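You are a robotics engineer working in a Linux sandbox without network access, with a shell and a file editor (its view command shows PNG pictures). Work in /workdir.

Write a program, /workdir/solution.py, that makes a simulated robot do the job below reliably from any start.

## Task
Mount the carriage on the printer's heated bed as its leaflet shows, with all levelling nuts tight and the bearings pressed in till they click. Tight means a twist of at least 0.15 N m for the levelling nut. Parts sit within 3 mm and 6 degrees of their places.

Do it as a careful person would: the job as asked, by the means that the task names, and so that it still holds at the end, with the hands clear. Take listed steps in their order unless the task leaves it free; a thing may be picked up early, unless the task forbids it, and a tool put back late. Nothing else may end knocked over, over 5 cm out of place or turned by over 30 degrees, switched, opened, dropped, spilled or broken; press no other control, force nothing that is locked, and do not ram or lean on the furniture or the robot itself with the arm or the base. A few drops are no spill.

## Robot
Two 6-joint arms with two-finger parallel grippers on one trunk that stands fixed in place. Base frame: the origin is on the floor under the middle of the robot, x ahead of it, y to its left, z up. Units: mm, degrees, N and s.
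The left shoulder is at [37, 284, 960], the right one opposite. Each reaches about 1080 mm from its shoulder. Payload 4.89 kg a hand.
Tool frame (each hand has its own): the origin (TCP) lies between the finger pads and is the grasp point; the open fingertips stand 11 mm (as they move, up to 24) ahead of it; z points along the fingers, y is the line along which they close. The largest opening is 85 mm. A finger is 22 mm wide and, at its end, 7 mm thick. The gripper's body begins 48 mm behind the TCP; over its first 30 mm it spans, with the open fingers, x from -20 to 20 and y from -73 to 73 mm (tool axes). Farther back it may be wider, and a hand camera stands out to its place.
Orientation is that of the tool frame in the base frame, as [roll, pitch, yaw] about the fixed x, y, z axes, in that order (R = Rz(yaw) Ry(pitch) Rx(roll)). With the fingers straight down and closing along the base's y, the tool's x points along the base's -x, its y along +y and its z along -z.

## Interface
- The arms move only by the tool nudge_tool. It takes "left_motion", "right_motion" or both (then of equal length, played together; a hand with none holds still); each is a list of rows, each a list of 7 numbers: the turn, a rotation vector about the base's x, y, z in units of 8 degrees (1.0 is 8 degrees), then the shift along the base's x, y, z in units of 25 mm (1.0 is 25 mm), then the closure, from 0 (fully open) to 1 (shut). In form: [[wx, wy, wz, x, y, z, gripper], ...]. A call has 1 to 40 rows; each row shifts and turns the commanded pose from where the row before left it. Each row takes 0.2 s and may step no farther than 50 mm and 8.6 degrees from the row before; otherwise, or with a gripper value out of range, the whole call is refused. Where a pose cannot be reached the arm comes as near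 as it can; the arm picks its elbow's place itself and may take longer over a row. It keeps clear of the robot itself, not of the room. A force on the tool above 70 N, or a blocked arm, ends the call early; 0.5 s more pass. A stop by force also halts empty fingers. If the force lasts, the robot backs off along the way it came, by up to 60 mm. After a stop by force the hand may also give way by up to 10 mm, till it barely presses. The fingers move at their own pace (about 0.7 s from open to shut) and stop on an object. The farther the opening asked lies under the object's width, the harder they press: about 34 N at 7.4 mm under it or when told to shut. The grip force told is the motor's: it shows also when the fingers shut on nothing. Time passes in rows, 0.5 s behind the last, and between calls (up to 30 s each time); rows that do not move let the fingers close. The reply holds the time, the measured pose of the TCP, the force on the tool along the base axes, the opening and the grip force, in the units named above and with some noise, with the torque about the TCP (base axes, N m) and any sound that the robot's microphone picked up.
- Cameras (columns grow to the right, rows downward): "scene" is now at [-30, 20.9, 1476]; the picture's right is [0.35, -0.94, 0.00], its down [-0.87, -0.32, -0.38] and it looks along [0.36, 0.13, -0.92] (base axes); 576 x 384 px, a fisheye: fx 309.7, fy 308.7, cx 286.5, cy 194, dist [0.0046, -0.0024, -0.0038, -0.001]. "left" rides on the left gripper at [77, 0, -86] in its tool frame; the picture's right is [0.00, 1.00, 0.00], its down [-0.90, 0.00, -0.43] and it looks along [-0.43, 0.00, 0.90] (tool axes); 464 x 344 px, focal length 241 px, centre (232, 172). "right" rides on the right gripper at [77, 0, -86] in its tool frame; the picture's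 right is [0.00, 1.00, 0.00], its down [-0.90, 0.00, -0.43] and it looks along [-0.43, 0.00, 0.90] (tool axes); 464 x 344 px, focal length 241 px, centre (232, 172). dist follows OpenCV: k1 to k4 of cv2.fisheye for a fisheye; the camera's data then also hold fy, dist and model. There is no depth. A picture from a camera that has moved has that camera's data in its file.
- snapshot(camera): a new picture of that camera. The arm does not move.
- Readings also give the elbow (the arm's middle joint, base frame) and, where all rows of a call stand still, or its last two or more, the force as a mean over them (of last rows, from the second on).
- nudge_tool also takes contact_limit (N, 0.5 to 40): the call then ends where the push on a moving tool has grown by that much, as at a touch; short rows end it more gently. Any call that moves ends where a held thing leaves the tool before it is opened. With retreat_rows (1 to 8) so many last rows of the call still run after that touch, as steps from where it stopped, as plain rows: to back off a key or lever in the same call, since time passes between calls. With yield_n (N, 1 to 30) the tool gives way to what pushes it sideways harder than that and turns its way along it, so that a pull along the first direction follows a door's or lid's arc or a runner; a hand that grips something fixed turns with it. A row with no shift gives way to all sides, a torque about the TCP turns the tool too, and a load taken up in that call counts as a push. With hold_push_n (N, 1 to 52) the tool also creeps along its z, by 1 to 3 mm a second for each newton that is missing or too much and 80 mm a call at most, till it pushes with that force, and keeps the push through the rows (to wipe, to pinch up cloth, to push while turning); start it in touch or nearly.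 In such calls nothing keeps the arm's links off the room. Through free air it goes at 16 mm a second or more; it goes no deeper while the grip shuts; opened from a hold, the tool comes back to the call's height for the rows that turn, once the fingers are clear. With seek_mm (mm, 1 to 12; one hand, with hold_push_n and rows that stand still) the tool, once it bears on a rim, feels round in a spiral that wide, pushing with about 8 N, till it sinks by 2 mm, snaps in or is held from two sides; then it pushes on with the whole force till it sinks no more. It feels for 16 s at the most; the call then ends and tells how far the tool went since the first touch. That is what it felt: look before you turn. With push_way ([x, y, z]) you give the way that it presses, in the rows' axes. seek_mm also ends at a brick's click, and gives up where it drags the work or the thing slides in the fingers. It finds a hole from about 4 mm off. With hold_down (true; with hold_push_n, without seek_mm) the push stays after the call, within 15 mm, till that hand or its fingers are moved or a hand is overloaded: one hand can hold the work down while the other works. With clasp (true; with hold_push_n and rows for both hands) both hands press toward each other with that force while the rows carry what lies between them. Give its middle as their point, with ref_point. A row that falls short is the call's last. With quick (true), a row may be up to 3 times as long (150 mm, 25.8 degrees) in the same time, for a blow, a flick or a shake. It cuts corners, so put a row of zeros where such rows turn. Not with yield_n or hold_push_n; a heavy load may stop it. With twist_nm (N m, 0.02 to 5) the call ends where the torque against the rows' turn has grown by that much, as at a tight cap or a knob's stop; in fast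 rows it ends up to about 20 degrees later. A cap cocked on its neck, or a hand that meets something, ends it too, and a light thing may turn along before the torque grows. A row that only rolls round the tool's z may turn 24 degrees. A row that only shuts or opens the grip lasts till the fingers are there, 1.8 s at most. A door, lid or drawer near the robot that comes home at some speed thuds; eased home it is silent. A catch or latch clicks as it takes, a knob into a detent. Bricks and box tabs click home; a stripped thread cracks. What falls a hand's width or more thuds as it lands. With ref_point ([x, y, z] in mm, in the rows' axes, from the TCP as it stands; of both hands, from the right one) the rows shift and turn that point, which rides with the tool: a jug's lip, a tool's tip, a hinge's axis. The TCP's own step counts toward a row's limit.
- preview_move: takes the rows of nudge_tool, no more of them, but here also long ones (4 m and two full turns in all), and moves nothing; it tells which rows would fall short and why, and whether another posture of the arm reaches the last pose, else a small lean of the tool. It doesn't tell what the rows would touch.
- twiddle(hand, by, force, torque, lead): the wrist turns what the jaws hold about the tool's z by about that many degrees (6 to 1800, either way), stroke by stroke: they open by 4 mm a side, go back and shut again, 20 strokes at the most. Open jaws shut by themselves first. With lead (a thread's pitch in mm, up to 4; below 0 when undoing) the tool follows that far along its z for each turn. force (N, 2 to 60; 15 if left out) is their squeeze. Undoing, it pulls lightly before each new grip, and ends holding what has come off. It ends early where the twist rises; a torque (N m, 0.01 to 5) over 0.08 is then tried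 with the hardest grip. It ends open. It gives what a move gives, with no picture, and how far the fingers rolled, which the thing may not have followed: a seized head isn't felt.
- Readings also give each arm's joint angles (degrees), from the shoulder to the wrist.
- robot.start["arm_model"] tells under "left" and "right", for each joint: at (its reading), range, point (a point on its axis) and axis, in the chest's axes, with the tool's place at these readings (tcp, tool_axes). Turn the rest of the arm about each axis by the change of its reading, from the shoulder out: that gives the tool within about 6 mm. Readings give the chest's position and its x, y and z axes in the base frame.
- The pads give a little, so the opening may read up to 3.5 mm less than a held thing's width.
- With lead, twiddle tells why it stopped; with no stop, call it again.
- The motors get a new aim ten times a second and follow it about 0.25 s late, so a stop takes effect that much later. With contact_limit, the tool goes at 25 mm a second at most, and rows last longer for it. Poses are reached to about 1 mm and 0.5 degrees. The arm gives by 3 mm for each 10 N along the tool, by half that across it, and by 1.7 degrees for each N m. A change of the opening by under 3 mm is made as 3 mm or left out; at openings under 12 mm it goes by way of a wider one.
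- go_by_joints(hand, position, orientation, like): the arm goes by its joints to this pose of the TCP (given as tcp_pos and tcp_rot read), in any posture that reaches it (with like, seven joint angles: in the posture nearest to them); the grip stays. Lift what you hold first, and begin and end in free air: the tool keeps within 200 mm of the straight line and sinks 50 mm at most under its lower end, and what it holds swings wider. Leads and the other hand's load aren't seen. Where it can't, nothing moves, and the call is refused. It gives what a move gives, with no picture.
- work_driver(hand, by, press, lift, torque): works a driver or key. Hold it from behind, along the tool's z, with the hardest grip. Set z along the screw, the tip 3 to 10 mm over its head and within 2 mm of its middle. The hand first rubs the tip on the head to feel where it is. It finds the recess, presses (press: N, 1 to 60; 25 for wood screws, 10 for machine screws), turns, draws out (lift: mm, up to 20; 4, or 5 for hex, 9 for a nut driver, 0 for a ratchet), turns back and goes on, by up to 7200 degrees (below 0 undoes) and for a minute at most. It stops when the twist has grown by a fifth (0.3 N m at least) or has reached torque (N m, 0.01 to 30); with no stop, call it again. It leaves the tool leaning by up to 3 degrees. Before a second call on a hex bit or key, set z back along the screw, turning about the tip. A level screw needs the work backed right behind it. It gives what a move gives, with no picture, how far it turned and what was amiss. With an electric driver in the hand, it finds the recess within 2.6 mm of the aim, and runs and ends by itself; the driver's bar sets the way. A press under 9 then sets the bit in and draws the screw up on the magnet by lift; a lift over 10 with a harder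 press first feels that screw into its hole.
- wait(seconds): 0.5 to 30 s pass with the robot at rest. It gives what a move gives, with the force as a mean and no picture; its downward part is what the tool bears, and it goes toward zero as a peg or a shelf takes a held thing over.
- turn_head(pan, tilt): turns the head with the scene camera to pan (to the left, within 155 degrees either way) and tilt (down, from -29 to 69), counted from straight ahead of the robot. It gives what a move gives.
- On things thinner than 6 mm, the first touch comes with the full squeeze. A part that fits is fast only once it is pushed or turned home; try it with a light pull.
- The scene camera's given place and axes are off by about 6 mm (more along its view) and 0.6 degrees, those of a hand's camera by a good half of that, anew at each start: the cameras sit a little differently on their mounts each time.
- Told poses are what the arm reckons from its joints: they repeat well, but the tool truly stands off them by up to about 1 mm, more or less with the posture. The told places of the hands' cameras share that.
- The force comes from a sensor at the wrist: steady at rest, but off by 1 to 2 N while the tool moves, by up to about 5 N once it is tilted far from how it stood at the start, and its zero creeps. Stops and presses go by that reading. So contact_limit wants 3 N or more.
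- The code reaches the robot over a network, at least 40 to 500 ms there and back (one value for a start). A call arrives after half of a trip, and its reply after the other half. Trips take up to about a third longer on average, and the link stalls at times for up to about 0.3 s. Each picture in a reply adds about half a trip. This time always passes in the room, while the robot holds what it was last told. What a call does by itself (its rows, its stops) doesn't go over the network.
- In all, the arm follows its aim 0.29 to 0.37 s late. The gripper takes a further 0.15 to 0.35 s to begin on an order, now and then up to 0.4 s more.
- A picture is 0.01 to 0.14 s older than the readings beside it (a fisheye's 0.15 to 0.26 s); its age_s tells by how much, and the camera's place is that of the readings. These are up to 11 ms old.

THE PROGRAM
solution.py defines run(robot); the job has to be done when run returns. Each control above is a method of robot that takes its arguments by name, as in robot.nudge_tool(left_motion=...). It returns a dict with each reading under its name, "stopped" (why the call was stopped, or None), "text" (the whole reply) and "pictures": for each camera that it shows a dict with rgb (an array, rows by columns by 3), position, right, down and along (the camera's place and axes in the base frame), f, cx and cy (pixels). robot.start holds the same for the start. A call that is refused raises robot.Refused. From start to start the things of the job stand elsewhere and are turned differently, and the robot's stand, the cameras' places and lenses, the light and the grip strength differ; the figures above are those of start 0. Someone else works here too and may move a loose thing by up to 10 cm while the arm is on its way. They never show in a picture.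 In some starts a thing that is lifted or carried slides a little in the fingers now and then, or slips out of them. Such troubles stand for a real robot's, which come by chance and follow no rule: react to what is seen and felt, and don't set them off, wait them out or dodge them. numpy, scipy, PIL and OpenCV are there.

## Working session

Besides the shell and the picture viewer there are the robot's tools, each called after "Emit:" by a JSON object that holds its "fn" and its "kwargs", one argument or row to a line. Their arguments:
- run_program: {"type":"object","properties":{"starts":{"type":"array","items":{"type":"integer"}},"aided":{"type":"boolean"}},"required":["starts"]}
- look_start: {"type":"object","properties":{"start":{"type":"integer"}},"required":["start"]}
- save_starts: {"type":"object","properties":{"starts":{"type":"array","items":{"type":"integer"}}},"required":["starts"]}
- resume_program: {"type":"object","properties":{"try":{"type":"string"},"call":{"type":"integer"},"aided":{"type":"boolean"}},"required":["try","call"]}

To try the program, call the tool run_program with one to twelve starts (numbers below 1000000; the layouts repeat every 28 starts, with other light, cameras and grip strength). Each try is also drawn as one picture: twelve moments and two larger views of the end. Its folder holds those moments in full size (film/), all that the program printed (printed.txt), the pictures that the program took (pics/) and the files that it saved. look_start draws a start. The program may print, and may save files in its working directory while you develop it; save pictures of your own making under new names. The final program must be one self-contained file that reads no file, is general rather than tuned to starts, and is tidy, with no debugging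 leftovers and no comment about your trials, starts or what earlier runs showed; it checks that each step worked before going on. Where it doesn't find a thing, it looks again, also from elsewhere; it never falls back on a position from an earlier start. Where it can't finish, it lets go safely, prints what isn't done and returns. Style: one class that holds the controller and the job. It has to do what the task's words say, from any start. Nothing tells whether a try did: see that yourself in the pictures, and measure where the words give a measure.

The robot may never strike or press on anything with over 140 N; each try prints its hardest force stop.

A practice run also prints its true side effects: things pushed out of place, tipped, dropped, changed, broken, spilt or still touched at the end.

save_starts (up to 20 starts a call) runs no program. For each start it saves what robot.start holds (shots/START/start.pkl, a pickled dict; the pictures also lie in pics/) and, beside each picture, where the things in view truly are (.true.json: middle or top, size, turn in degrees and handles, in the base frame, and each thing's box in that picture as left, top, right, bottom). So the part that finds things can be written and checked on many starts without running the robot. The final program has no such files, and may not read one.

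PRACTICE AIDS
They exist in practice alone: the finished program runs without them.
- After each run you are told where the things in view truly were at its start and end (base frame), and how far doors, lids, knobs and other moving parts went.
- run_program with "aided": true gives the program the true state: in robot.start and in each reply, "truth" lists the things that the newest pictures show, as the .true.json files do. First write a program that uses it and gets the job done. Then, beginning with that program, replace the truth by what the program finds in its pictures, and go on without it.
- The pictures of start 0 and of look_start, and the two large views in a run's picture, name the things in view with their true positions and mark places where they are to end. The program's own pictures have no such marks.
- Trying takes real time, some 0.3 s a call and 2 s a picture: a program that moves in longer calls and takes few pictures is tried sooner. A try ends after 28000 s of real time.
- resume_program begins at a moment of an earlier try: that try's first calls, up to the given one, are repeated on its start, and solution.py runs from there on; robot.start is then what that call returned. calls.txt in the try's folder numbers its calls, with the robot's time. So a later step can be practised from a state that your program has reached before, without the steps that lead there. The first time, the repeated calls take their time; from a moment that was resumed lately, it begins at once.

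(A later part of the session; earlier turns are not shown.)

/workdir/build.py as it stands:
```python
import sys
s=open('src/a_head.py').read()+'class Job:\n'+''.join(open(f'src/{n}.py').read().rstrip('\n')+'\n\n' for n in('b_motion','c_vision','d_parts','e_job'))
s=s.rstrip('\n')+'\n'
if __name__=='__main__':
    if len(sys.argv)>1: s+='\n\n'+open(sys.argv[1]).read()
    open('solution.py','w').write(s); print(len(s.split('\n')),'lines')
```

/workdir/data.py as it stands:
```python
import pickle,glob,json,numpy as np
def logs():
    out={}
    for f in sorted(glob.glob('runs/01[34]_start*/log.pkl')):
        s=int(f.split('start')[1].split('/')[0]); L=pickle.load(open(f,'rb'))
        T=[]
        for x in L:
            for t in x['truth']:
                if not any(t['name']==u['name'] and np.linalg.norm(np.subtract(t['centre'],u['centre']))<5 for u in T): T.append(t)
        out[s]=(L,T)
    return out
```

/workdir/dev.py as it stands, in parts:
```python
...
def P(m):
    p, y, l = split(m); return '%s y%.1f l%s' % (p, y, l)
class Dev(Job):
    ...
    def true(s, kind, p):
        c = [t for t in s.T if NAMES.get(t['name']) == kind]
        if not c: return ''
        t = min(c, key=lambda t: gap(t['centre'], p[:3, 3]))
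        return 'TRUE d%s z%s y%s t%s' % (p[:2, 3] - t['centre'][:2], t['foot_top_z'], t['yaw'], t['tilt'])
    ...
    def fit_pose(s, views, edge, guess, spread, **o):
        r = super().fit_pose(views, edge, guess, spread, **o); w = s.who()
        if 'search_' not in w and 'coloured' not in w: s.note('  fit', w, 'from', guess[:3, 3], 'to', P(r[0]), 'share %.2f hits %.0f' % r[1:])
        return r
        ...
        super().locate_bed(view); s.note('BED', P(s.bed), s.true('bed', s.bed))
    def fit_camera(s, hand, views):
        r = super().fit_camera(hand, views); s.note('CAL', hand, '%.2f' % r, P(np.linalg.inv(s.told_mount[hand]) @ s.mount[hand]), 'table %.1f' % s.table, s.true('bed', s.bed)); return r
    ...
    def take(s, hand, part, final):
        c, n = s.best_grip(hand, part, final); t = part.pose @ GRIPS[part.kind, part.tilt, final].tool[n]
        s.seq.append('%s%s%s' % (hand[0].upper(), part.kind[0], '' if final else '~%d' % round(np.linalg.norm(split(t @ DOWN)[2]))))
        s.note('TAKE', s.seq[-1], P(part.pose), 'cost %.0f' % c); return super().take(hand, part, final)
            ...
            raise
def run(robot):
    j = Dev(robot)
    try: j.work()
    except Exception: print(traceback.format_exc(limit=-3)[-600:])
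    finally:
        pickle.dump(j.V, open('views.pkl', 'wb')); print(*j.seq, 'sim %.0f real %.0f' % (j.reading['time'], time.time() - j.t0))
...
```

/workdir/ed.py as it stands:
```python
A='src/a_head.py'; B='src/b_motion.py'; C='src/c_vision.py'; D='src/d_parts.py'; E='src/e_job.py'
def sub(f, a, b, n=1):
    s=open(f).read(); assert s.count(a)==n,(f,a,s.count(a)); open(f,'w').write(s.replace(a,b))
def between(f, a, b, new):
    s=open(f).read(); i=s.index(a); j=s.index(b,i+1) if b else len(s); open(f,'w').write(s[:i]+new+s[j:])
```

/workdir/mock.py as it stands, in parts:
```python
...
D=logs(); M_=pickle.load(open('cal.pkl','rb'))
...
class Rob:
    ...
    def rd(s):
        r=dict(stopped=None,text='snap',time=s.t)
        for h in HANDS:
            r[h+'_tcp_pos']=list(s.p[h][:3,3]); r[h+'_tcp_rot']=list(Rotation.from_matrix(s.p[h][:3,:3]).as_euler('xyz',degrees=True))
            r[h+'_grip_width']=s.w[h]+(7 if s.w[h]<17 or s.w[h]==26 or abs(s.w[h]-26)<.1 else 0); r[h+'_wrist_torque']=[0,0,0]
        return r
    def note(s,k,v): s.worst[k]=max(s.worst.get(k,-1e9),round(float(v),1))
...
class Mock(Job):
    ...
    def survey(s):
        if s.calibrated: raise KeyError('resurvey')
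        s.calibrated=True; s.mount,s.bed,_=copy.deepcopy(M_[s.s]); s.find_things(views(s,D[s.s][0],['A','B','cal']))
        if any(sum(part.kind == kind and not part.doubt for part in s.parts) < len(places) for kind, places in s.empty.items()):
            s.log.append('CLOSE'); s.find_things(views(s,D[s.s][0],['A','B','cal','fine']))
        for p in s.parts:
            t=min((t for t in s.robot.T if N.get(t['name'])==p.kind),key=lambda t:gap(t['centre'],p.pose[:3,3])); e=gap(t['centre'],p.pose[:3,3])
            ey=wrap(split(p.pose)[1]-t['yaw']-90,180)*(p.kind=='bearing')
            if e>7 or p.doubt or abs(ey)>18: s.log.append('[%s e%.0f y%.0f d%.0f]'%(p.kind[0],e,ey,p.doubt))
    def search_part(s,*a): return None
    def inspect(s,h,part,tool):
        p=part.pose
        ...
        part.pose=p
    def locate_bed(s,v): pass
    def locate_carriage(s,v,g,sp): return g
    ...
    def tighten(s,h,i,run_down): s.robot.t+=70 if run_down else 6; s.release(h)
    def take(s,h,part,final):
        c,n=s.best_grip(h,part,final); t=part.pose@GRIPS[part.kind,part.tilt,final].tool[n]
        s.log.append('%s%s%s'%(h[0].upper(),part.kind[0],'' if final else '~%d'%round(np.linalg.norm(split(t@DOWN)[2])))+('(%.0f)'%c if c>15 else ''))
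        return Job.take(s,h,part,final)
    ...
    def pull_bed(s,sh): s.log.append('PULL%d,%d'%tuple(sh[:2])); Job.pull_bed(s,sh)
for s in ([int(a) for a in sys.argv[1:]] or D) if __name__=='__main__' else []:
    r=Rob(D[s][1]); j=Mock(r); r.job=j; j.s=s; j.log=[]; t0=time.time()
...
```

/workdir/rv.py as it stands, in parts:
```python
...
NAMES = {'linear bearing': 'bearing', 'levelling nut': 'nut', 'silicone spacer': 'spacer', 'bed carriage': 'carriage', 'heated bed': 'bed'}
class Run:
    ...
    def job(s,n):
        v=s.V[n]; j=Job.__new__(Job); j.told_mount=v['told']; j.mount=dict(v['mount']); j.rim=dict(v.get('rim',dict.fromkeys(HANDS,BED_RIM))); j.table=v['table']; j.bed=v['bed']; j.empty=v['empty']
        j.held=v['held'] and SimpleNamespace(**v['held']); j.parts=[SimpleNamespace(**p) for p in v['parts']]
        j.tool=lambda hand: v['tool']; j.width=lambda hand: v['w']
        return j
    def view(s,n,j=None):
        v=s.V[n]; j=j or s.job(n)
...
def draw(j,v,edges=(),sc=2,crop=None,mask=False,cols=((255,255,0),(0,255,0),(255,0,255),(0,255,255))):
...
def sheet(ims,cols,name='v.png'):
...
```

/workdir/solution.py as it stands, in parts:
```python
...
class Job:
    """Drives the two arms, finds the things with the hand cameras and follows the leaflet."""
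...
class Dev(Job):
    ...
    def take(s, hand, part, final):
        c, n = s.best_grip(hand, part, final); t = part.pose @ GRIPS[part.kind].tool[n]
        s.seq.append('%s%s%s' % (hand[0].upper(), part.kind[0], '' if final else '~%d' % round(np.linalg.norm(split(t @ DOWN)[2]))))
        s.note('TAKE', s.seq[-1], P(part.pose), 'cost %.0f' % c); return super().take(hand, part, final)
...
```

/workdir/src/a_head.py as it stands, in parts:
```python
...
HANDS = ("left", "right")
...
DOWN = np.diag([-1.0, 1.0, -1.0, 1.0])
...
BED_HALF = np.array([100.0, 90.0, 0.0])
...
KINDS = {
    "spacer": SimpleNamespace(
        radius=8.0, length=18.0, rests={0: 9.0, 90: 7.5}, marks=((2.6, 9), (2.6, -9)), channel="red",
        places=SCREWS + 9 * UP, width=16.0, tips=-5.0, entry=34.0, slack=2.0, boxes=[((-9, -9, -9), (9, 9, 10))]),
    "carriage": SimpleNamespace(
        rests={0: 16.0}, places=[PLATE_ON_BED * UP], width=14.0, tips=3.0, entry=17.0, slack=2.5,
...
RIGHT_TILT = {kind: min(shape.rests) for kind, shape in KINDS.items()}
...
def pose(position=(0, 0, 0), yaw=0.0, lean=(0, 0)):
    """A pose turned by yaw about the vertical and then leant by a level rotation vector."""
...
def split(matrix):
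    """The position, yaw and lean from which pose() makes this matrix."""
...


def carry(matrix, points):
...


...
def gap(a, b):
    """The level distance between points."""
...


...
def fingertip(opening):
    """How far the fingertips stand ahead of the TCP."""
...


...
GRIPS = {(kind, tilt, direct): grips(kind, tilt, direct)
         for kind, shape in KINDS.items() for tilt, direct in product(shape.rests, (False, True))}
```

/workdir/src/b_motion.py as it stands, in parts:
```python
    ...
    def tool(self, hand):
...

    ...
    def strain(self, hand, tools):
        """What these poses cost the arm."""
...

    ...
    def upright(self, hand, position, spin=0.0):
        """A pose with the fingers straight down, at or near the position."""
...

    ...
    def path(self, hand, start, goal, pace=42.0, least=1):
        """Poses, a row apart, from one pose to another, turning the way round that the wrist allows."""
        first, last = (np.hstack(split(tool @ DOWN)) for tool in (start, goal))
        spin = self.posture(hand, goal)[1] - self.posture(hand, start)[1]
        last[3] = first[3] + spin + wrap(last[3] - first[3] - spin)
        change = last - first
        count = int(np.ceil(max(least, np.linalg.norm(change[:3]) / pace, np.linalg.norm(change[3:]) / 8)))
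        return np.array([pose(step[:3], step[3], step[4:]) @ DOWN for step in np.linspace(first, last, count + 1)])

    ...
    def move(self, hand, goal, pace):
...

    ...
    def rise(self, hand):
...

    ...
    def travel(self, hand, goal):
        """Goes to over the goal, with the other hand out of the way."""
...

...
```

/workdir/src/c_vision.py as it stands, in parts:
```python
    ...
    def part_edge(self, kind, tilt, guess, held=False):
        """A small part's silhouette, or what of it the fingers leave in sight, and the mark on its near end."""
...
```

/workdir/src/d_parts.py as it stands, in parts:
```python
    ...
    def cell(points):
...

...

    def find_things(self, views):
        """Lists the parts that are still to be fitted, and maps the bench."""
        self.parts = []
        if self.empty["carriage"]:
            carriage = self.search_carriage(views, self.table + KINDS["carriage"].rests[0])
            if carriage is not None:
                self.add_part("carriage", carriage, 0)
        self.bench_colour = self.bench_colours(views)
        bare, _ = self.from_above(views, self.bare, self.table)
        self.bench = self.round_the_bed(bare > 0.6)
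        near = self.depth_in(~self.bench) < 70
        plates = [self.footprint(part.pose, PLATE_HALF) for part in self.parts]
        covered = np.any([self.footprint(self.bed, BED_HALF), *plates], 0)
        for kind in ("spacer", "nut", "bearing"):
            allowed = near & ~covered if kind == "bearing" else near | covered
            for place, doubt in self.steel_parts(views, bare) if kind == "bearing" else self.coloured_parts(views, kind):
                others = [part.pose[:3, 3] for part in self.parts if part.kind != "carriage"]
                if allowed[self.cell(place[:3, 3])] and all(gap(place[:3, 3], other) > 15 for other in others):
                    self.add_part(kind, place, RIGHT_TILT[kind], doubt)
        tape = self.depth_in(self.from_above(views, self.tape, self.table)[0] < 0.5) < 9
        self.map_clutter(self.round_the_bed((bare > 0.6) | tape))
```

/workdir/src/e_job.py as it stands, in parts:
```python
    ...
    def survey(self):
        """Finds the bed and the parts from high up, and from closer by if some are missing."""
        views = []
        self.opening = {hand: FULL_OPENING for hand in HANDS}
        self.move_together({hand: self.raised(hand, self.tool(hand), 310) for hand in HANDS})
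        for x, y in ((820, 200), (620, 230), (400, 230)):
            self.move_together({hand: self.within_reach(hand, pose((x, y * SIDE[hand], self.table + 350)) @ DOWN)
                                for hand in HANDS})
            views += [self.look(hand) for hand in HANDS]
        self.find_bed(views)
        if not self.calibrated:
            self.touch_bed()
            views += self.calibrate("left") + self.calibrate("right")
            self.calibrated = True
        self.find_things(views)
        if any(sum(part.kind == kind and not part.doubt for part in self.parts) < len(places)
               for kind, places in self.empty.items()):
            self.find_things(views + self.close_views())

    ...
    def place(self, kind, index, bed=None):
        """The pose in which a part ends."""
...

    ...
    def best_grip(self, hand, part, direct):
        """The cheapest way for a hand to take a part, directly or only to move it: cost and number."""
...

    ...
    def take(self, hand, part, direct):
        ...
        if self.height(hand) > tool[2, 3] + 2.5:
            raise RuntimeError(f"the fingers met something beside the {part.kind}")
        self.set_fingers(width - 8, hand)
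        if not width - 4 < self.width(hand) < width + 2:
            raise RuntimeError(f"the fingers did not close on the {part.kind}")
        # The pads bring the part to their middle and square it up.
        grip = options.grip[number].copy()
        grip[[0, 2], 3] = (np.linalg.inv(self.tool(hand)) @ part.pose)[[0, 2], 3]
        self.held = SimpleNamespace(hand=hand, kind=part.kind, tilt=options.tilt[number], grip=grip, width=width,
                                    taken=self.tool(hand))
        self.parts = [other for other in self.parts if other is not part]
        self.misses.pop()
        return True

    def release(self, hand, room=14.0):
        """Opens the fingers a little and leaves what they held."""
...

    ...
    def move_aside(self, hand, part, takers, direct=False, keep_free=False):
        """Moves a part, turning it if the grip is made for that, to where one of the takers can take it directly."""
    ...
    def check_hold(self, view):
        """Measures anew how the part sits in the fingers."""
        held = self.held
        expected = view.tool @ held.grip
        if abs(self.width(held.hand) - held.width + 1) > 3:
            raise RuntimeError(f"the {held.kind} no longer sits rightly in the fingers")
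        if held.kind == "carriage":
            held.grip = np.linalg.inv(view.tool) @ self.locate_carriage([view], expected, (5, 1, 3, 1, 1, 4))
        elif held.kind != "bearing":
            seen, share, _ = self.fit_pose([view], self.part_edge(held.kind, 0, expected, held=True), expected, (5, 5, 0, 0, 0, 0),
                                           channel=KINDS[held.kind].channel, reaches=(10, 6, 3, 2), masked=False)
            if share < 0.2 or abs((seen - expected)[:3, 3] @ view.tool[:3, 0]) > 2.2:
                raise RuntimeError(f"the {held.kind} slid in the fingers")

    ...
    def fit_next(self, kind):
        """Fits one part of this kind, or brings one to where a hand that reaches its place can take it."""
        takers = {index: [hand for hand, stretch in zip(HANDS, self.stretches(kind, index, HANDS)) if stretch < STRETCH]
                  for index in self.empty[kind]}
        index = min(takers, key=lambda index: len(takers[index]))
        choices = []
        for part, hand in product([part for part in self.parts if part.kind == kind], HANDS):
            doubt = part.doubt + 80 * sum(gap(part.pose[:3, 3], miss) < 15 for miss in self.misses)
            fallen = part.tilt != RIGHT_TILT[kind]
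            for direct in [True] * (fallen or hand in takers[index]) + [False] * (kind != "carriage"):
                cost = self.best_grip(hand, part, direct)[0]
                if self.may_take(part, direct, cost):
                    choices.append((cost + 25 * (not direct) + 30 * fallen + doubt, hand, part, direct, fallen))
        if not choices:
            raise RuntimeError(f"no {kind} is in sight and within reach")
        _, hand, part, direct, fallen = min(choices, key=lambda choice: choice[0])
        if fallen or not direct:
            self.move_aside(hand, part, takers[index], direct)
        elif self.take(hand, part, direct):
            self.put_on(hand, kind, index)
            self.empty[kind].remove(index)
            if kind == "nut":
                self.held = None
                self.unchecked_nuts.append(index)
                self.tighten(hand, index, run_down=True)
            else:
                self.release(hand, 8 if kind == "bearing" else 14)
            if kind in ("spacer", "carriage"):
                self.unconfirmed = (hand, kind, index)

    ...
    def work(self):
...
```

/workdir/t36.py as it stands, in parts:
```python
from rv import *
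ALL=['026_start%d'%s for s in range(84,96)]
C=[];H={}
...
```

```bash
cd /workdir && sed -i 's/def take(s,h,part,final):/def take(s,h,part,final):/; s/GRIPS\[part.kind\].tool\[n\]/GRIPS[part.kind,part.tilt,final].tool[n]/; s/st,sp=Job.posture(h,s.p\[h\])/st,sp,wr=Job.posture(h,s.p[h]); s.note("wrist",740-wr)/' mock.py && sed -i 's/GRIPS\[part.kind\].tool\[n\]/GRIPS[part.kind, part.tilt, final].tool[n]/' dev.py && python3 - <<'EOF'
import re
s=open('/workdir/mock.py').read()
s=s.replace("for s in ([int(a) for a in sys.argv[1:]] or D):","for s in ([int(a) for a in sys.argv[1:]] or D) if __name__=='__main__' else []:")
open('/workdir/mock.py','w').write(s)
EOF
python3 -c "
from vt import *
print(sorted(logs()))"; (timeout 560 python3 mock.py 44 28 | cut -c1-420)
```

```text
[28, 29, 33, 36, 37, 41, 42, 44, 46, 47, 48, 50, 51, 53, 54, 55]
The carriage is mounted.
16 [n e137 y0 d40] [n e81 y0 d40] [b e3 y29 d0] [b e4 y-21 d0] [b e3 y-23 d0] [b e339 y-5 d190] Rs~0 room46 Ls~0 room46 Rs~0 room39 Lb~0 room46 PULL-116,-32 Ls Rs Rs Ls Lc Ln Rn Rn Rn~15 room45 Ln Lb Rb Rb Rb~25(23) room43 Rb {'wrist': -206.0, 'stretch': 811.7, 'spin': 129.9, 'table': 0.5, 'leaflet': -28.4} t996 cpu54
The carriage is mounted.
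0 [n e201 y-0 d40] [n e237 y-0 d40] [b e2 y-26 d0] [b e347 y-50 d65] [b e376 y-38 d97] PULL-12,-8 Rs Ls Ls Rs Lc Rn Rn~0 room48 Ln Rn Rn Lb Rb Rb Rb {'wrist': -267.0, 'stretch': 807.9, 'spin': 155.8, 'table': -0.8, 'leaflet': -21.6} t833 cpu48
```

```bash
cd /workdir && python3 - <<'EOF'
from ed import *
sub(D,'''    def find_things(self, views):''','''    def doubt(self, part):
        """How unlikely it is that a part is what it seems and can be taken."""
        return part.doubt + 80 * sum(gap(part.pose[:3, 3], miss) < 15 for miss in self.misses)

    def too_few(self, kind):
        return sum(part.kind == kind and not self.doubt(part) for part in self.parts) < len(self.empty[kind])

    def find_things(self, views):''')
sub(D,'''                others = [part.pose[:3, 3] for part in self.parts if part.kind != "carriage"]
                if allowed[self.cell(place[:3, 3])] and all(gap(place[:3, 3], other) > 15 for other in others):
''','''                new = all(gap(place[:3, 3], part.pose[:3, 3]) > 15 for part in self.parts if part.kind != "carriage")
                if new and allowed[self.cell(place[:3, 3])] and (not doubt or self.too_few(kind)):
''')
sub(E,'''        if any(sum(part.kind == kind and not part.doubt for part in self.parts) < len(places)
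               for kind, places in self.empty.items()):
''','''        if any(map(self.too_few, KINDS)):
''')
sub(E,'''            doubt = part.doubt + 80 * sum(gap(part.pose[:3, 3], miss) < 15 for miss in self.misses)
''','')
sub(E,'''                    choices.append((cost + 25 * (not direct) + 30 * fallen + doubt, hand, part, direct, fallen))
''','''                    cost += 25 * (not direct) + 30 * fallen + self.doubt(part)
                    choices.append((cost, hand, part, direct, fallen))
''')
EOF
cat > t37.py <<'EOF'
from rv import *
ALL=['026_start%d'%s for s in range(84,96)]
ims=[]
for name in ALL:
    R=Run(name)
    for n,V in enumerate(R.V):
        j=R.job(n)
        if V['tag'].startswith('aim') and j.held.kind in('spacer','nut'):
            v=R.view(n); e=v.tool@j.held.grip; kind=j.held.kind; ed=j.part_edge(kind,0,e,held=True)
            s,sh,_=j.fit_pose([v],ed,e,(5,5,0,0,0,0),channel=KINDS[kind].channel,reaches=(10,6,3,2),masked=False)
            t=max([t for t in V['truth'] if NAMES.get(t['name'])==kind],key=lambda t:t['centre'][2])
            d=(s-e)[:3,3]@v.tool[:3,:2]
            if t['tilt']<20 and abs(d[0])>1.4:
                print(name,n,kind,d,'%.2f'%sh,'true',(t['centre']-e[:3,3])@v.tool[:3,:3],t['tilt'])
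                ims.append(draw(j,v,[ed(e,v),ed(s,v)],sc=3,crop=(170,150,295,275)))
sheet(ims[:12],4)
EOF
python3 t37.py
```

```text
026_start84 41 nut [-2.51  0.18] 0.96 true [-0.01 -0.43 -1.09] 1
026_start87 31 spacer [1.52 0.35] 0.48 true [-0.05 -0.34 -0.7 ] 0
026_start88 28 spacer [2.49 0.33] 0.47 true [ 1.47 -0.84 -1.5 ] 0
026_start90 22 spacer [ 1.85 -0.56] 0.50 true [ 1.05 -0.25 -1.5 ] 0
026_start92 22 spacer [2.25 0.35] 0.63 true [ 1.51 -0.57 -1.3 ] 0
026_start92 31 spacer [1.83 0.49] 0.63 true [ 1.35 -1.24 -1.19] 0
026_start95 24 spacer [1.59 0.26] 0.48 true [ 0.99 -0.33 -0.69] 0
```

View /workdir/v.png

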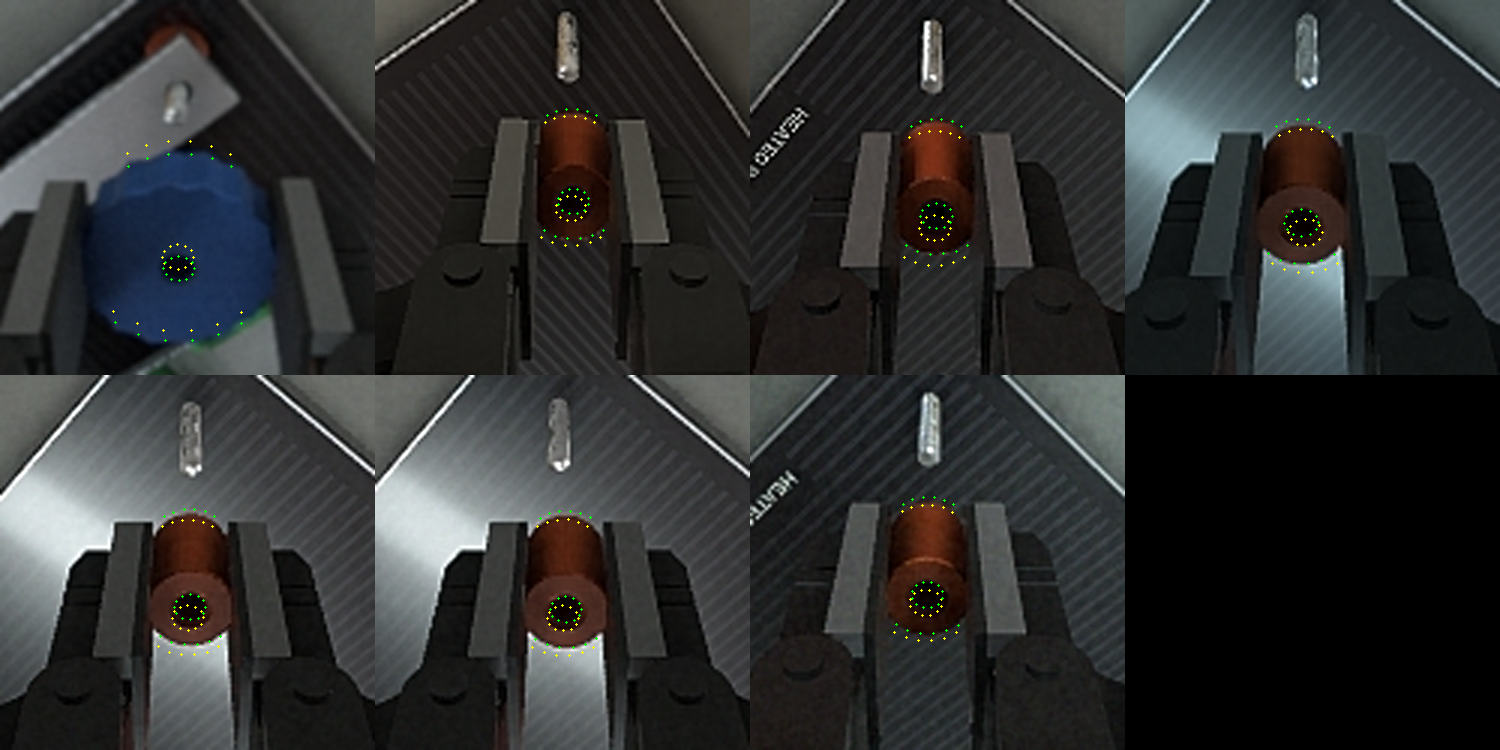

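```bash
cd /workdir && python3 - <<'EOF'
from ed import *
between(E,'''            seen, share, _ = self.fit_pose([view], self.part_edge(held.kind, 0''','''                raise RuntimeError(f"the {held.kind} slid''','''            edge = self.part_edge(held.kind, 0, expected, held=True)
            seen, share, _ = self.fit_pose([view], edge, expected, (5, 5, 0, 0, 0, 0), channel=KINDS[held.kind].channel,
                                           reaches=(10, 6, 3, 2), masked=False)
            if share > 0.2 and abs((seen - expected)[:3, 3] @ view.tool[:3, 0]) > (2.2 if held.kind == "nut" else 3.5):
''')
s=open('mock.py').read()
s=s.replace("if any(sum(part.kind == kind and not part.doubt for part in s.parts) < len(places) for kind, places in s.empty.items()):","if any(map(s.too_few,KINDS)):")
s=s.replace("    def search_part(s,*a): return None\n","    def search_part(s,*a): raise TypeError\n")
open('mock.py','w').write(s)
EOF
(OMP_NUM_THREADS=1 python3 mock.py 28 29 33 36 37 41 42 44 > m1.txt 2>&1 &  OMP_NUM_THREADS=1 python3 mock.py 46 47 48 50 51 53 54 55 > m2.txt 2>&1; wait); grep -hv "is mounted" m1.txt m2.txt | cut -c1-330
```

```text
0 [b e2 y-26 d0] PULL-12,-8 Rs Ls Ls Rs Lc Rn Rn~0 room48 Ln Rn Rn Lb Rb Rb Rb {'wrist': -267.0, 'stretch': 807.9, 'spin': 155.8, 'table': -0.8, 'leaflet': -21.6} t833 cpu33
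1 [b e3 y41 d0] Rs Ls Ls Rs~15 room50 Rs Lc Rn Ln Rn Rn Lb Rb Rb~10 room49 Rb Lb~10 room51 Lb {'wrist': -236.4, 'stretch': 807.8, 'spin': 158.9, 'table': 0.8, 'leaflet': -36.0} t870 cpu36
5 [b e10 y-6 d0] Rs Rs Ls Ls Rc Rn Rn Rn Rn Rb Rb~30(21) room46 Rb Rb~15(26) room48 Lb Rb~30(76) room46 Rb {'wrist': -185.9, 'stretch': 807.2, 'spin': 146.3, 'table': 0.8, 'leaflet': -10.2} t849 cpu37
8 [b e3 y-25 d0] [b e10 y18 d0] Ls Ls Rs Ls Rc Rn Rn Rn Rn~5 room49 Rn Rb Lb Lb Rb {'wrist': -257.7, 'stretch': 803.5, 'spin': 158.5, 'table': -0.3, 'leaflet': -4.9} t798 cpu34
9 PULL-12,0 Rs Ls Ls Rs~15 room46 Rs Lc Rn Rn~0 room48 Ln Rn Rn~5 room48 Rn Rb Rb Rb(23) Rb~10 room49 Rb {'wrist': -235.5, 'stretch': 807.9, 'spin': 119.2, 'table': 0.8, 'leaflet': -35.2} t897 cpu37
13 [b e4 y42 d0] [b e410 y-60 d0] Rs Ls Ls Rs Lc Rn Ln Rn Rn Lb Rb Rb Rb~5(27) room46 Rb {'wrist': -266.1, 'stretch': 807.9, 'spin': 116.3, 'table': 0.5, 'leaflet': -65.2} t805 cpu34
14 CLOSE [b e3 y33 d0] [b e7 y10 d0] [b e6 y21 d115] [b e158 y33 d181] Ls Rs Rs Rs Rc Rn Rn Rn Rn~35(21) room45 Rn Rb Lb Lb Lb~30(32) room46 Lb {'wrist': -170.0, 'stretch': 817.0, 'spin': 157.2, 'table': 0.8, 'leaflet': -12.1} t822 cpu43
16 [b e3 y29 d0] [b e4 y-21 d0] [b e3 y-23 d0] Rs~0 room46 Ls~0 room46 Rs~0 room39 Lb~0 room46 PULL-116,-32 Ls Rs Rs Ls Lc Ln Rn Rn Rn~15 room45 Ln Lb Rb Rb Rb~25(23) room43 Rb {'wrist': -206.0, 'stretch': 811.7, 'spin': 129.9, 'table': 0.5, 'leaflet': -28.4} t996 cpu43
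18 CLOSE [b e1 y19 d0] Rs~0 room42 Ln~0 room38 PULL-72,32 Rs Ls Rs Ls Lc Rn Ln Rn Rn Rb Lb Rb Rb~15(33) room45 Rb {'wrist': -234.1, 'stretch': 807.3, 'spin': 131.4, 'table': 0.5, 'leaflet': -13.4} t914 cpu43
19 [b e9 y-23 d0] Rs Ls Ls Ls Lc Rn Rn~0 room46 Ln Rn Ln~5 room46 Rn Rb Rb Rb Rb~10(17) room47 Rb {'wrist': -248.4, 'stretch': 807.5, 'spin': 159.2, 'table': 0.8, 'leaflet': -14.6} t857 cpu34
20 CLOSE [b e3 y40 d0] [b e6 y-13 d5] Rs~0 room46 Rn~0 room46 PULL-48,12 Rs Ls Ls Ls Lc Rn Rn~0 room46 Ln Rn Rn~10 room60 Rn Rb Rb Rb(26) Rb~10 room48 Rb {'wrist': -246.6, 'stretch': 807.7, 'spin': 118.8, 'table': 0.8, 'leaflet': -77.5} t929 cpu46
22 [b e4 y-19 d0] [b e5 y19 d0] Rs Rs Rs Rs~10 room48 Rs Lc Rn Rn Rn Rn~20(17) room46 Rn Rb Rb Rb Rb {'wrist': -232.2, 'stretch': 807.5, 'spin': 152.0, 'table': -0.4, 'leaflet': -13.7} t809 cpu33
23 Ls Ls Ls Ls Lc Rn Rn Rn Rn~15 room48 Rn Rb Rb Rb Rb {'wrist': -234.4, 'stretch': 807.3, 'spin': 157.6, 'table': -0.3, 'leaflet': -15.6} t791 cpu33
25 [b e4 y-34 d0] [b e125 y-22 d0] [b e1 y-34 d0] Ls Ls Ls Rs Rc Rn Ln Rn Rn~5 room46 Rn Rb Rb Rb Rb {'wrist': -257.7, 'stretch': 806.5, 'spin': 159.0, 'table': -0.3, 'leaflet': -36.3} t794 cpu37
26 [b e4 y28 d0] [b e6 y-47 d0] [b e7 y2 d0] Ln~0 room42 PULL-56,28 Rs Ls Rs Rs~20 room46 Rs Lc Rn Rn~0 room48 Ln Rn Rn Rb Rb Rb(17) Rb~20 room46 Rb {'wrist': -221.1, 'stretch': 807.7, 'spin': 126.0, 'table': 0.8, 'leaflet': -45.5} t909 cpu37
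27 [b e0 y35 d0] Ls Ls Ls Ls Lc Ln Ln Rn~10 room46 Ln Rn~5 room46 Ln Lb Lb Rb Lb~10 room41 Lb {'wrist': -247.0, 'stretch': 807.9, 'spin': 144.9, 'table': 0.5, 'leaflet': -15.6} t858 cpu33
```

```bash
cd /workdir && python3 - <<'EOF'
from ed import *
between('dev.py','    def search_part(','    def locate_bed(','''    def search_part(s, views, kind, tilt, guess, reach):
        r = super().search_part(views, kind, tilt, guess, reach); s.note('  search', kind, tilt, P(r[0]), '%.2f' % r[1]); return r
    def inspect(s, hand, part, tool):
        super().inspect(hand, part, tool); s.note('INSPECTED', part.kind, P(part.pose), s.true(part.kind, part.pose), 'TILT', part.tilt)
''')
sub('dev.py',"""'' if final else '~%d' % round(np.linalg.norm(split(t @ DOWN)[2]))))""","""('' if final else '~%d' % round(np.linalg.norm(split(t @ DOWN)[2]))) + ('^%d' % part.tilt) * int(part.tilt != RIGHT_TILT[part.kind])))""")
sub('dev.py',"if 'search_' not in w and 'coloured' not in w:","if 'search_' not in w and 'coloured' not in w and not isinstance(o.get('reaches'), list) and o.get('reaches') != (4, 3, 2, 2):")
sub('dev.py',"    def fit_camera(","""    def locate_carriage(s, views, guess, spread):
        r = super().locate_carriage(views, guess, spread); s.note('CARRIAGE', P(r), s.true('carriage', r)); return r
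    def fit_camera(""")
sub('dev.py',"def run(robot):\n    j = Dev(robot)","Main = Dev\ndef run(robot):\n    j = Main(robot)")
EOF
cat > spoil.py <<'EOF'
def custom(kind, yaws, r0, r1, tilt, flip=0):
    width = 2 * KINDS[kind].radius; found = []
    for yaw, (side, lean) in product(yaws, ((90, 35), (-90, 55))):
        a = np.radians(lean)
        tool = pose((0, r1 - 11 * np.cos(a), 1.5 - r0 + 11 * np.sin(a)), side, (lean, 0)) @ DOWN @ pose((0, 0, -fingertip(width)))
        found.append((pose(yaw=yaw) @ tool, np.linalg.inv(tool) @ pose(lean=(90, 0)) @ pose(yaw=flip), tilt, width, 0.0))
    return SimpleNamespace(**dict(zip(("tool", "grip", "tilt", "width", "cost"), map(np.array, zip(*found)))))
class Spoil(Dev):
    def __init__(s, robot):
        super().__init__(robot); rng = np.random.default_rng(int(abs(sum(robot.start['left_tcp_pos'])) * 10) + int(robot.start['pictures']['left']['f'] * 100))
        s.rng = rng; s.plan = {k: rng.choice(v) for k, v in PLAN.items()}; print(*s.plan.values()); s.home = None
    def free_spots(s, hand, part, takers, keep_free):
        f = super().free_spots(hand, part, takers, keep_free)
        return f if s.home is None else f + [(s.home, f[0][1] - 30)]
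    def turn(s, part, options):
        key = part.kind, part.tilt, True; old = GRIPS[key]; GRIPS[key] = options
        try:
            c, hand = min((s.best_grip(h, part, True)[0], h) for h in HANDS)
            if c > 30: return False
            s.home = part.pose[:2, 3].copy(); s.move_aside(hand, part, HANDS, True); return part is not s.parts[-1]
        finally: GRIPS[key] = old; s.home = None
    def fit_next(s, kind):
        how = s.plan.get(kind)
        if how in ('flip', 'edge', 'stand') and len(s.empty[kind]) <= 3:
            for part in [p for p in s.parts if p.kind == kind and not p.doubt]:
                if s.turn(part, custom('nut', range(0, 360, 15), 9, 16.6, 90, 180) if kind == 'nut' else custom('bearing', (0, 180), 7.5, 12, 180)):
                    del s.plan[kind]
                    if how == 'flip': s.turn(s.parts[-1], custom('nut', (180,), 16.6, 5, 180))
                    s.seq.append('<%s>' % how); raise RuntimeError('spoiled ' + how)
        super().fit_next(kind)
    def put_on(s, hand, kind, index):
        how = s.plan.get(kind)
        if how in ('here', 'bed') and len(s.empty[kind]) <= 3:
            del s.plan[kind]; s.rise(hand); t = s.tool(hand)
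            if how == 'bed':
                p = carry(s.bed, s.rng.uniform(-1, 1, 3) * BED_HALF); t = s.upright(hand, [*p[:2], s.table + 100]); s.travel(hand, t)
            ts = np.array([t @ pose(lean=(0, a)) for a in (45, -35, 25, -25, 0)])
            s.move(hand, ts[np.argmin(s.strain(hand, ts) + np.arange(5) * 20)], 20)
            s.release(hand); s.seq.append('<%s>' % how); raise RuntimeError('dropped ' + how)
        super().put_on(hand, kind, index)
Main = Spoil
MOST = 11
PLAN = dict(spacer=['here', 'here', 'bed'], nut=['flip', 'flip', 'edge', 'bed'], bearing=['stand', 'stand', 'here'])
EOF
cat dev.py spoil.py > dev2.py && python3 build.py dev2.py && cat > t38.py <<'EOF'
from mock import *
# planner smoke test with fallen parts
for s in [int(a) for a in sys.argv[1:]]:
    r=Rob(D[s][1]); 
    class M2(Mock):
        def survey(m):
            Mock.survey(m); rng=np.random.default_rng(s); m.empty['carriage']=[]; m.parts=[p for p in m.parts if p.kind!='carriage']
            for p in m.parts:
                p.tilt=max(KINDS[p.kind].rests); p.pose=pose([*p.pose[:2,3],740+KINDS[p.kind].rests[p.tilt]],rng.uniform(0,360))
        def take(m,h,part,final):
            r=Mock.take(m,h,part,final); m.log[-1]+='^%d'%part.tilt*int(part.tilt!=RIGHT_TILT[part.kind]); return r
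        def set_down(m,t): Job.set_down(m,t); m.parts[-1].pose[2,3]+=3
    j=M2(r); r.job=j; j.s=s; j.log=[]; t0=time.time()
    try: j.work()
    except Exception: traceback.print_exc(limit=-2)
    print(s%28,' '.join(j.log),r.worst,'t%.0f cpu%.0f'%(r.t,time.time()-t0),flush=True)
EOF
(OMP_NUM_THREADS=1 python3 t38.py 28 33 42 > m1.txt 2>&1 &  OMP_NUM_THREADS=1 python3 t38.py 44 48 55 > m2.txt 2>&1; wait); cat m1.txt m2.txt | cut -c1-700
```

```text
1486 lines
Traceback (most recent call last):
  File "/workdir/t38.py", line 7, in survey
    Mock.survey(m); rng=np.random.default_rng(s); m.empty['carriage']=[]; m.parts=[p for p in m.parts if p.kind!='carriage']
    ~~~~~~~~~~~^^^
  File "/workdir/mock.py", line 41, in survey
    if s.calibrated: raise KeyError('resurvey')
                     ^^^^^^^^^^^^^^^^^^^^^^^^^^
KeyError: 'resurvey'
Looking again: the fingers did not close on the nut
0 [b e2 y-26 d0] PULL-12,-8 Rs^90 Rs Rs^90 Ls Rs^90 Rs Ls^90 Ls Rn {'wrist': -158.9, 'stretch': 806.4, 'spin': 114.2, 'table': 3.0, 'leaflet': -51.8} t308 cpu30
Traceback (most recent call last):
  File "/workdir/t38.py", line 7, in survey
    Mock.survey(m); rng=np.random.default_rng(s); m.empty['carriage']=[]; m.parts=[p for p in m.parts if p.kind!='carriage']
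    ~~~~~~~~~~~^^^
  File "/workdir/mock.py", line 41, in survey
    if s.calibrated: raise KeyError('resurvey')
                     ^^^^^^^^^^^^^^^^^^^^^^^^^^
KeyError: 'resurvey'
Looking again: the fingers did not close on the nut
5 [b e10 y-6 d0] Ls^90 Rs Ls^90 Rs Ls^90 Ls Rs^90 Rs Rn {'wrist': -158.9, 'stretch': 807.6, 'spin': 146.3, 'table': 3.0, 'leaflet': -81.3} t284 cpu30
Traceback (most recent call last):
  File "/workdir/t38.py", line 7, in survey
    Mock.survey(m); rng=np.random.default_rng(s); m.empty['carriage']=[]; m.parts=[p for p in m.parts if p.kind!='carriage']
    ~~~~~~~~~~~^^^
  File "/workdir/mock.py", line 41, in survey
    if s.calibrated: raise KeyError('resurvey')
                     ^^^^^^^^^^^^^^^^^^^^^^^^^^
KeyError: 'resurvey'
Looking again: the fingers did not close on the nut
14 CLOSE [b e3 y33 d0] [b e7 y10 d0] [b e6 y21 d115] [b e158 y33 d181] Rs^90 Ls Rs^90 Ls Rs^90 Ls Ls^90 Rs Rn {'wrist': -158.9, 'stretch': 800.1, 'spin': 154.4, 'table': 3.0, 'leaflet': -18.9} t289 cpu37
Traceback (most recent call last):
  File "/workdir/t38.py", line 7, in survey
    Mock.survey(m); rng=np.random.default_rng(s); m.empty['carriage']=[]; m.parts=[p for p in m.parts if p.kind!='carriage']
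    ~~~~~~~~~~~^^^
  File "/workdir/mock.py", line 41, in survey
    if s.calibrated: raise KeyError('resurvey')
                     ^^^^^^^^^^^^^^^^^^^^^^^^^^
KeyError: 'resurvey'
Looking again: the fingers did not close on the nut
16 [b e3 y29 d0] [b e4 y-21 d0] [b e3 y-23 d0] Ls~35^90 Ls~35^90 Rs~35^90 Rb~0^180 PULL-116,-32 Ls Rs Rs Rs^90 Ls Ln {'wrist': -150.8, 'stretch': 806.1, 'spin': 129.9, 'table': 3.0, 'leaflet': -85.1} t343 cpu26
Traceback (most recent call last):
  File "/workdir/t38.py", line 7, in survey
    Mock.survey(m); rng=np.random.default_rng(s); m.empty['carriage']=[]; m.parts=[p for p in m.parts if p.kind!='carriage']
    ~~~~~~~~~~~^^^
  File "/workdir/mock.py", line 41, in survey
    if s.calibrated: raise KeyError('resurvey')
                     ^^^^^^^^^^^^^^^^^^^^^^^^^^
KeyError: 'resurvey'
Looking again: the fingers did not close on the nut
20 CLOSE [b e3 y40 d0] [b e6 y-13 d5] Rs~35^90 Rn~0 {'wrist': -158.9, 'stretch': 793.1, 'spin': 76.2, 'table': 3.0, 'leaflet': -293.2} t52 cpu14
Traceback (most recent call last):
  File "<string>", line 301, in play
  File "/workdir/mock.py", line 23, in nudge_tool
    r=np.array(r); assert np.linalg.norm(r[3:6])<=2.0 and (np.linalg.norm(r[:3])*8<=8.6 or (not r[[0,1,3,4,5]].any() and abs(r[2])<=3)),r
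                          ^^^^^^^^^^^^^^^^^^^^^^^^^^^^^^^^^^^^^^^^^^^^^^^^^^^^^^^^^^^^^^^^^^^^^^^^^^^^^^^^^^^^^^^^^^^^^^^^^^^^^^^^^^^^^
AssertionError: [ 0.34  0.91 -0.45 -0.02 -0.06  0.    0.91]
27 [b e0 y35 d0] Rs^90 Ls Rs^90 {'wrist': -163.4, 'stretch': 806.5, 'spin': 139.9, 'table': 3.0, 'leaflet': -119.9} t89 cpu15
```

```bash
cd /workdir && python3 - <<'EOF'
from ed import *
sub(B,'''        count = int(np.ceil(max(least, np.linalg.norm(change[:3]) / pace, np.linalg.norm(change[3:]) / 8)))
''','''        turn = abs(change[3]) + np.linalg.norm(change[4:])
        count = int(np.ceil(max(least, np.linalg.norm(change[:3]) / pace, turn / 8)))
''')
sub('mock.py',"s.w[h]==26 or abs(s.w[h]-26)<.1","25<s.w[h]<26.1")
EOF
(OMP_NUM_THREADS=1 python3 t38.py 28 33 42 > m1.txt 2>&1 &  OMP_NUM_THREADS=1 python3 t38.py 44 48 55 > m2.txt 2>&1; wait); cat m1.txt m2.txt | cut -c1-700
```

```text
Traceback (most recent call last):
  File "<string>", line 1326, in step
  File "<string>", line 1289, in fit_next
TypeError: can't multiply sequence by non-int of type 'numpy.bool'
0 [b e2 y-26 d0] PULL-12,-8 Rs^90 Rs Rs^90 Ls Rs^90 Rs Ls^90 Ls Rn^180 {'wrist': -158.3, 'stretch': 806.4, 'spin': 114.2, 'table': 3.4, 'leaflet': -51.8} t327 cpu31
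Traceback (most recent call last):
  File "<string>", line 1326, in step
  File "<string>", line 1289, in fit_next
TypeError: can't multiply sequence by non-int of type 'numpy.bool'
5 [b e10 y-6 d0] Ls^90 Rs Ls^90 Rs Ls^90 Ls Rs^90 Rs Rn^180 {'wrist': -158.9, 'stretch': 807.6, 'spin': 146.3, 'table': 3.5, 'leaflet': -81.3} t302 cpu32
Traceback (most recent call last):
  File "<string>", line 1326, in step
  File "<string>", line 1289, in fit_next
TypeError: can't multiply sequence by non-int of type 'numpy.bool'
14 CLOSE [b e3 y33 d0] [b e7 y10 d0] [b e6 y21 d115] [b e158 y33 d181] Rs^90 Ls Rs^90 Ls Rs^90 Ls Ls^90 Rs Rn^180 {'wrist': -158.3, 'stretch': 800.2, 'spin': 154.4, 'table': 3.4, 'leaflet': -18.9} t305 cpu39
Traceback (most recent call last):
  File "<string>", line 1326, in step
  File "<string>", line 1289, in fit_next
TypeError: can't multiply sequence by non-int of type 'numpy.bool'
16 [b e3 y29 d0] [b e4 y-21 d0] [b e3 y-23 d0] Ls~35^90 Ls~35^90 Rs~35^90 Rb~0^180 PULL-116,-32 Ls Rs Rs Rs^90 Ls Ln^180 {'wrist': -150.8, 'stretch': 806.1, 'spin': 129.9, 'table': 3.4, 'leaflet': -85.1} t363 cpu28
Traceback (most recent call last):
  File "<string>", line 1326, in step
  File "<string>", line 1289, in fit_next
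TypeError: can't multiply sequence by non-int of type 'numpy.bool'
20 CLOSE [b e3 y40 d0] [b e6 y-13 d5] Rs~35^90 Rn~0^180 PULL-48,12 Rs Ls^90 Ls Ls^90 Ls Ls^90 Rs {'wrist': -158.9, 'stretch': 808.4, 'spin': 118.8, 'table': 3.0, 'leaflet': -118.7} t321 cpu33
Traceback (most recent call last):
  File "<string>", line 1326, in step
  File "<string>", line 1289, in fit_next
TypeError: can't multiply sequence by non-int of type 'numpy.bool'
27 [b e0 y35 d0] Rs^90 Ls Rs^90 Ls Rs^90 Ls Ls^90 Ls Ln^180 {'wrist': -158.3, 'stretch': 806.6, 'spin': 139.9, 'table': 3.4, 'leaflet': -52.6} t302 cpu32
```

```bash
cd /workdir && sed -n '/def fit_next/,/def undone/p' src/e_job.py && grep -n "turn = abs(change" src/b_motion.py
```

```text
    def fit_next(self, kind):
        """Fits one part of this kind, or brings one to where a hand that reaches its place can take it."""
        takers = {index: [hand for hand, stretch in zip(HANDS, self.stretches(kind, index, HANDS)) if stretch < STRETCH]
                  for index in self.empty[kind]}
        index = min(takers, key=lambda index: len(takers[index]))
        choices = []
        for part, hand in product([part for part in self.parts if part.kind == kind], HANDS):
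            fallen = part.tilt != RIGHT_TILT[kind]
            for direct in [True] * (fallen or hand in takers[index]) + [False] * (kind != "carriage"):
                cost = self.best_grip(hand, part, direct)[0]
                if self.may_take(part, direct, cost):
                    cost += 25 * (not direct) + 30 * fallen + self.doubt(part)
                    choices.append((cost, hand, part, direct, fallen))
        if not choices:
            raise RuntimeError(f"no {kind} is in sight and within reach")
        _, hand, part, direct, fallen = min(choices, key=lambda choice: choice[0])
        if fallen or not direct:
            self.move_aside(hand, part, takers[index], direct)
        elif self.take(hand, part, direct):
            self.put_on(hand, kind, index)
            self.empty[kind].remove(index)
            if kind == "nut":
                self.held = None
                self.unchecked_nuts.append(index)
                self.tighten(hand, index, run_down=True)
            else:
                self.release(hand, 8 if kind == "bearing" else 14)
            if kind in ("spacer", "carriage"):
                self.unconfirmed = (hand, kind, index)

    # ------------------------------------------------------------------ the job

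    def undone(self):
92:        turn = abs(change[3]) + np.linalg.norm(change[4:])
```

```bash
cd /workdir && python3 - <<'EOF'
from ed import *
sub(E,'''        self.held = SimpleNamespace(hand=hand, kind=part.kind, tilt=options.tilt[number], grip=grip, width=width,
                                    taken=self.tool(hand))''','''        self.held = SimpleNamespace(hand=hand, kind=part.kind, tilt=int(options.tilt[number]), grip=grip, width=width,
                                    taken=self.tool(hand))''')
EOF
(OMP_NUM_THREADS=1 python3 t38.py 28 33 42 > m1.txt 2>&1 &  OMP_NUM_THREADS=1 python3 t38.py 44 48 55 > m2.txt 2>&1; wait); cat m1.txt m2.txt | grep -v "is mounted" | cut -c1-620
```

```text
0 [b e2 y-26 d0] PULL-12,-8 Rs^90 Rs Rs^90 Ls Rs^90 Rs Ls^90 Ls Rn^180 Ln^180 Ln^90 Rn Rn^180 Ln^90 Ln Rn^90 Rn Rn^180 Rn^90 Rn Rb^180 Lb Rb^180 Lb Rb^180 Rb Rb^180 Rb {'wrist': -158.3, 'stretch': 808.0, 'spin': 159.1, 'table': 3.5, 'leaflet': -19.1} t1298 cpu68
5 [b e10 y-6 d0] Ls^90 Rs Ls^90 Rs Ls^90 Ls Rs^90 Rs Rn^180 Rn^90 Rn Rn^180 Ln^90 Rn Rn^180 Rn^90 Rn Rn^180 Ln^90 Ln Rb^180 Rb Rb^180 Rb Rb^180 Rb Rb^180 Rb {'wrist': -158.3, 'stretch': 807.9, 'spin': 146.3, 'table': 3.5, 'leaflet': -16.2} t1261 cpu66
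14 CLOSE [b e3 y33 d0] [b e7 y10 d0] [b e6 y21 d115] [b e158 y33 d181] Rs^90 Ls Rs^90 Ls Rs^90 Ls Ls^90 Rs Rn^180 Rn^180 Ln^90 Ln Rn^180 Ln^90 Ln Ln^90 Rn Rn^180 Ln^90 Rn Lb^180 Rb Lb^180 Rb Rb^180 Rb Rb^180 Rb {'wrist': -158.3, 'stretch': 815.8, 'spin': 159.4, 'table': 3.4, 'leaflet': -18.9} t1293 cpu80
16 [b e3 y29 d0] [b e4 y-21 d0] [b e3 y-23 d0] Ls~35^90 Ls~35^90 Rs~35^90 Rb~0^180 PULL-116,-32 Ls Rs Rs Rs^90 Ls Ln^180 Rn^90 Ln Rn^180 Ln^90 Rn Rn^180 Rn^180 Ln^90 Ln Rn^90 Ln Rb^180 Rb Lb^180 Lb Rb^180 Rb Lb^180 Lb {'wrist': -150.8, 'stretch': 807.7, 'spin': 167.7, 'table': 3.5, 'leaflet': -23.8} t1370 cpu64
20 CLOSE [b e3 y40 d0] [b e6 y-13 d5] Rs~35^90 Rn~0^180 PULL-48,12 Rs Ls^90 Ls Ls^90 Ls Ls^90 Rs Rn^180 Rn^180 Ln^90 Rn Ln^180 Rn^90 Ln Rn^180 Ln^90 Rn Rn^90 Rn Rb^180 Rb Rb^180 Rb Rb^180 Rb Rb~5^180 Rb^180 Rb {'wrist': -158.3, 'stretch': 808.4, 'spin': 118.8, 'table': 3.5, 'leaflet': -76.0} t1353 cpu75
27 [b e0 y35 d0] Rs^90 Ls Rs^90 Ls Rs^90 Ls Ls^90 Ls Ln^180 Ln^180 Rn^90 Ln Rn^90 Ln Rn^180 Ln^90 Ln Rn(33)^180 Ln^90 Ln Rb^180 Lb Lb^180 Lb Lb^180 Lb Lb^180 Lb {'wrist': -143.7, 'stretch': 807.0, 'spin': 144.9, 'table': 3.5, 'leaflet': -25.3} t1272 cpu66
```

```bash
cd /workdir && cat dev.py spoil.py > dev2.py && python3 build.py dev2.py && python3 -c "import solution"
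```

```text
1487 lines
```

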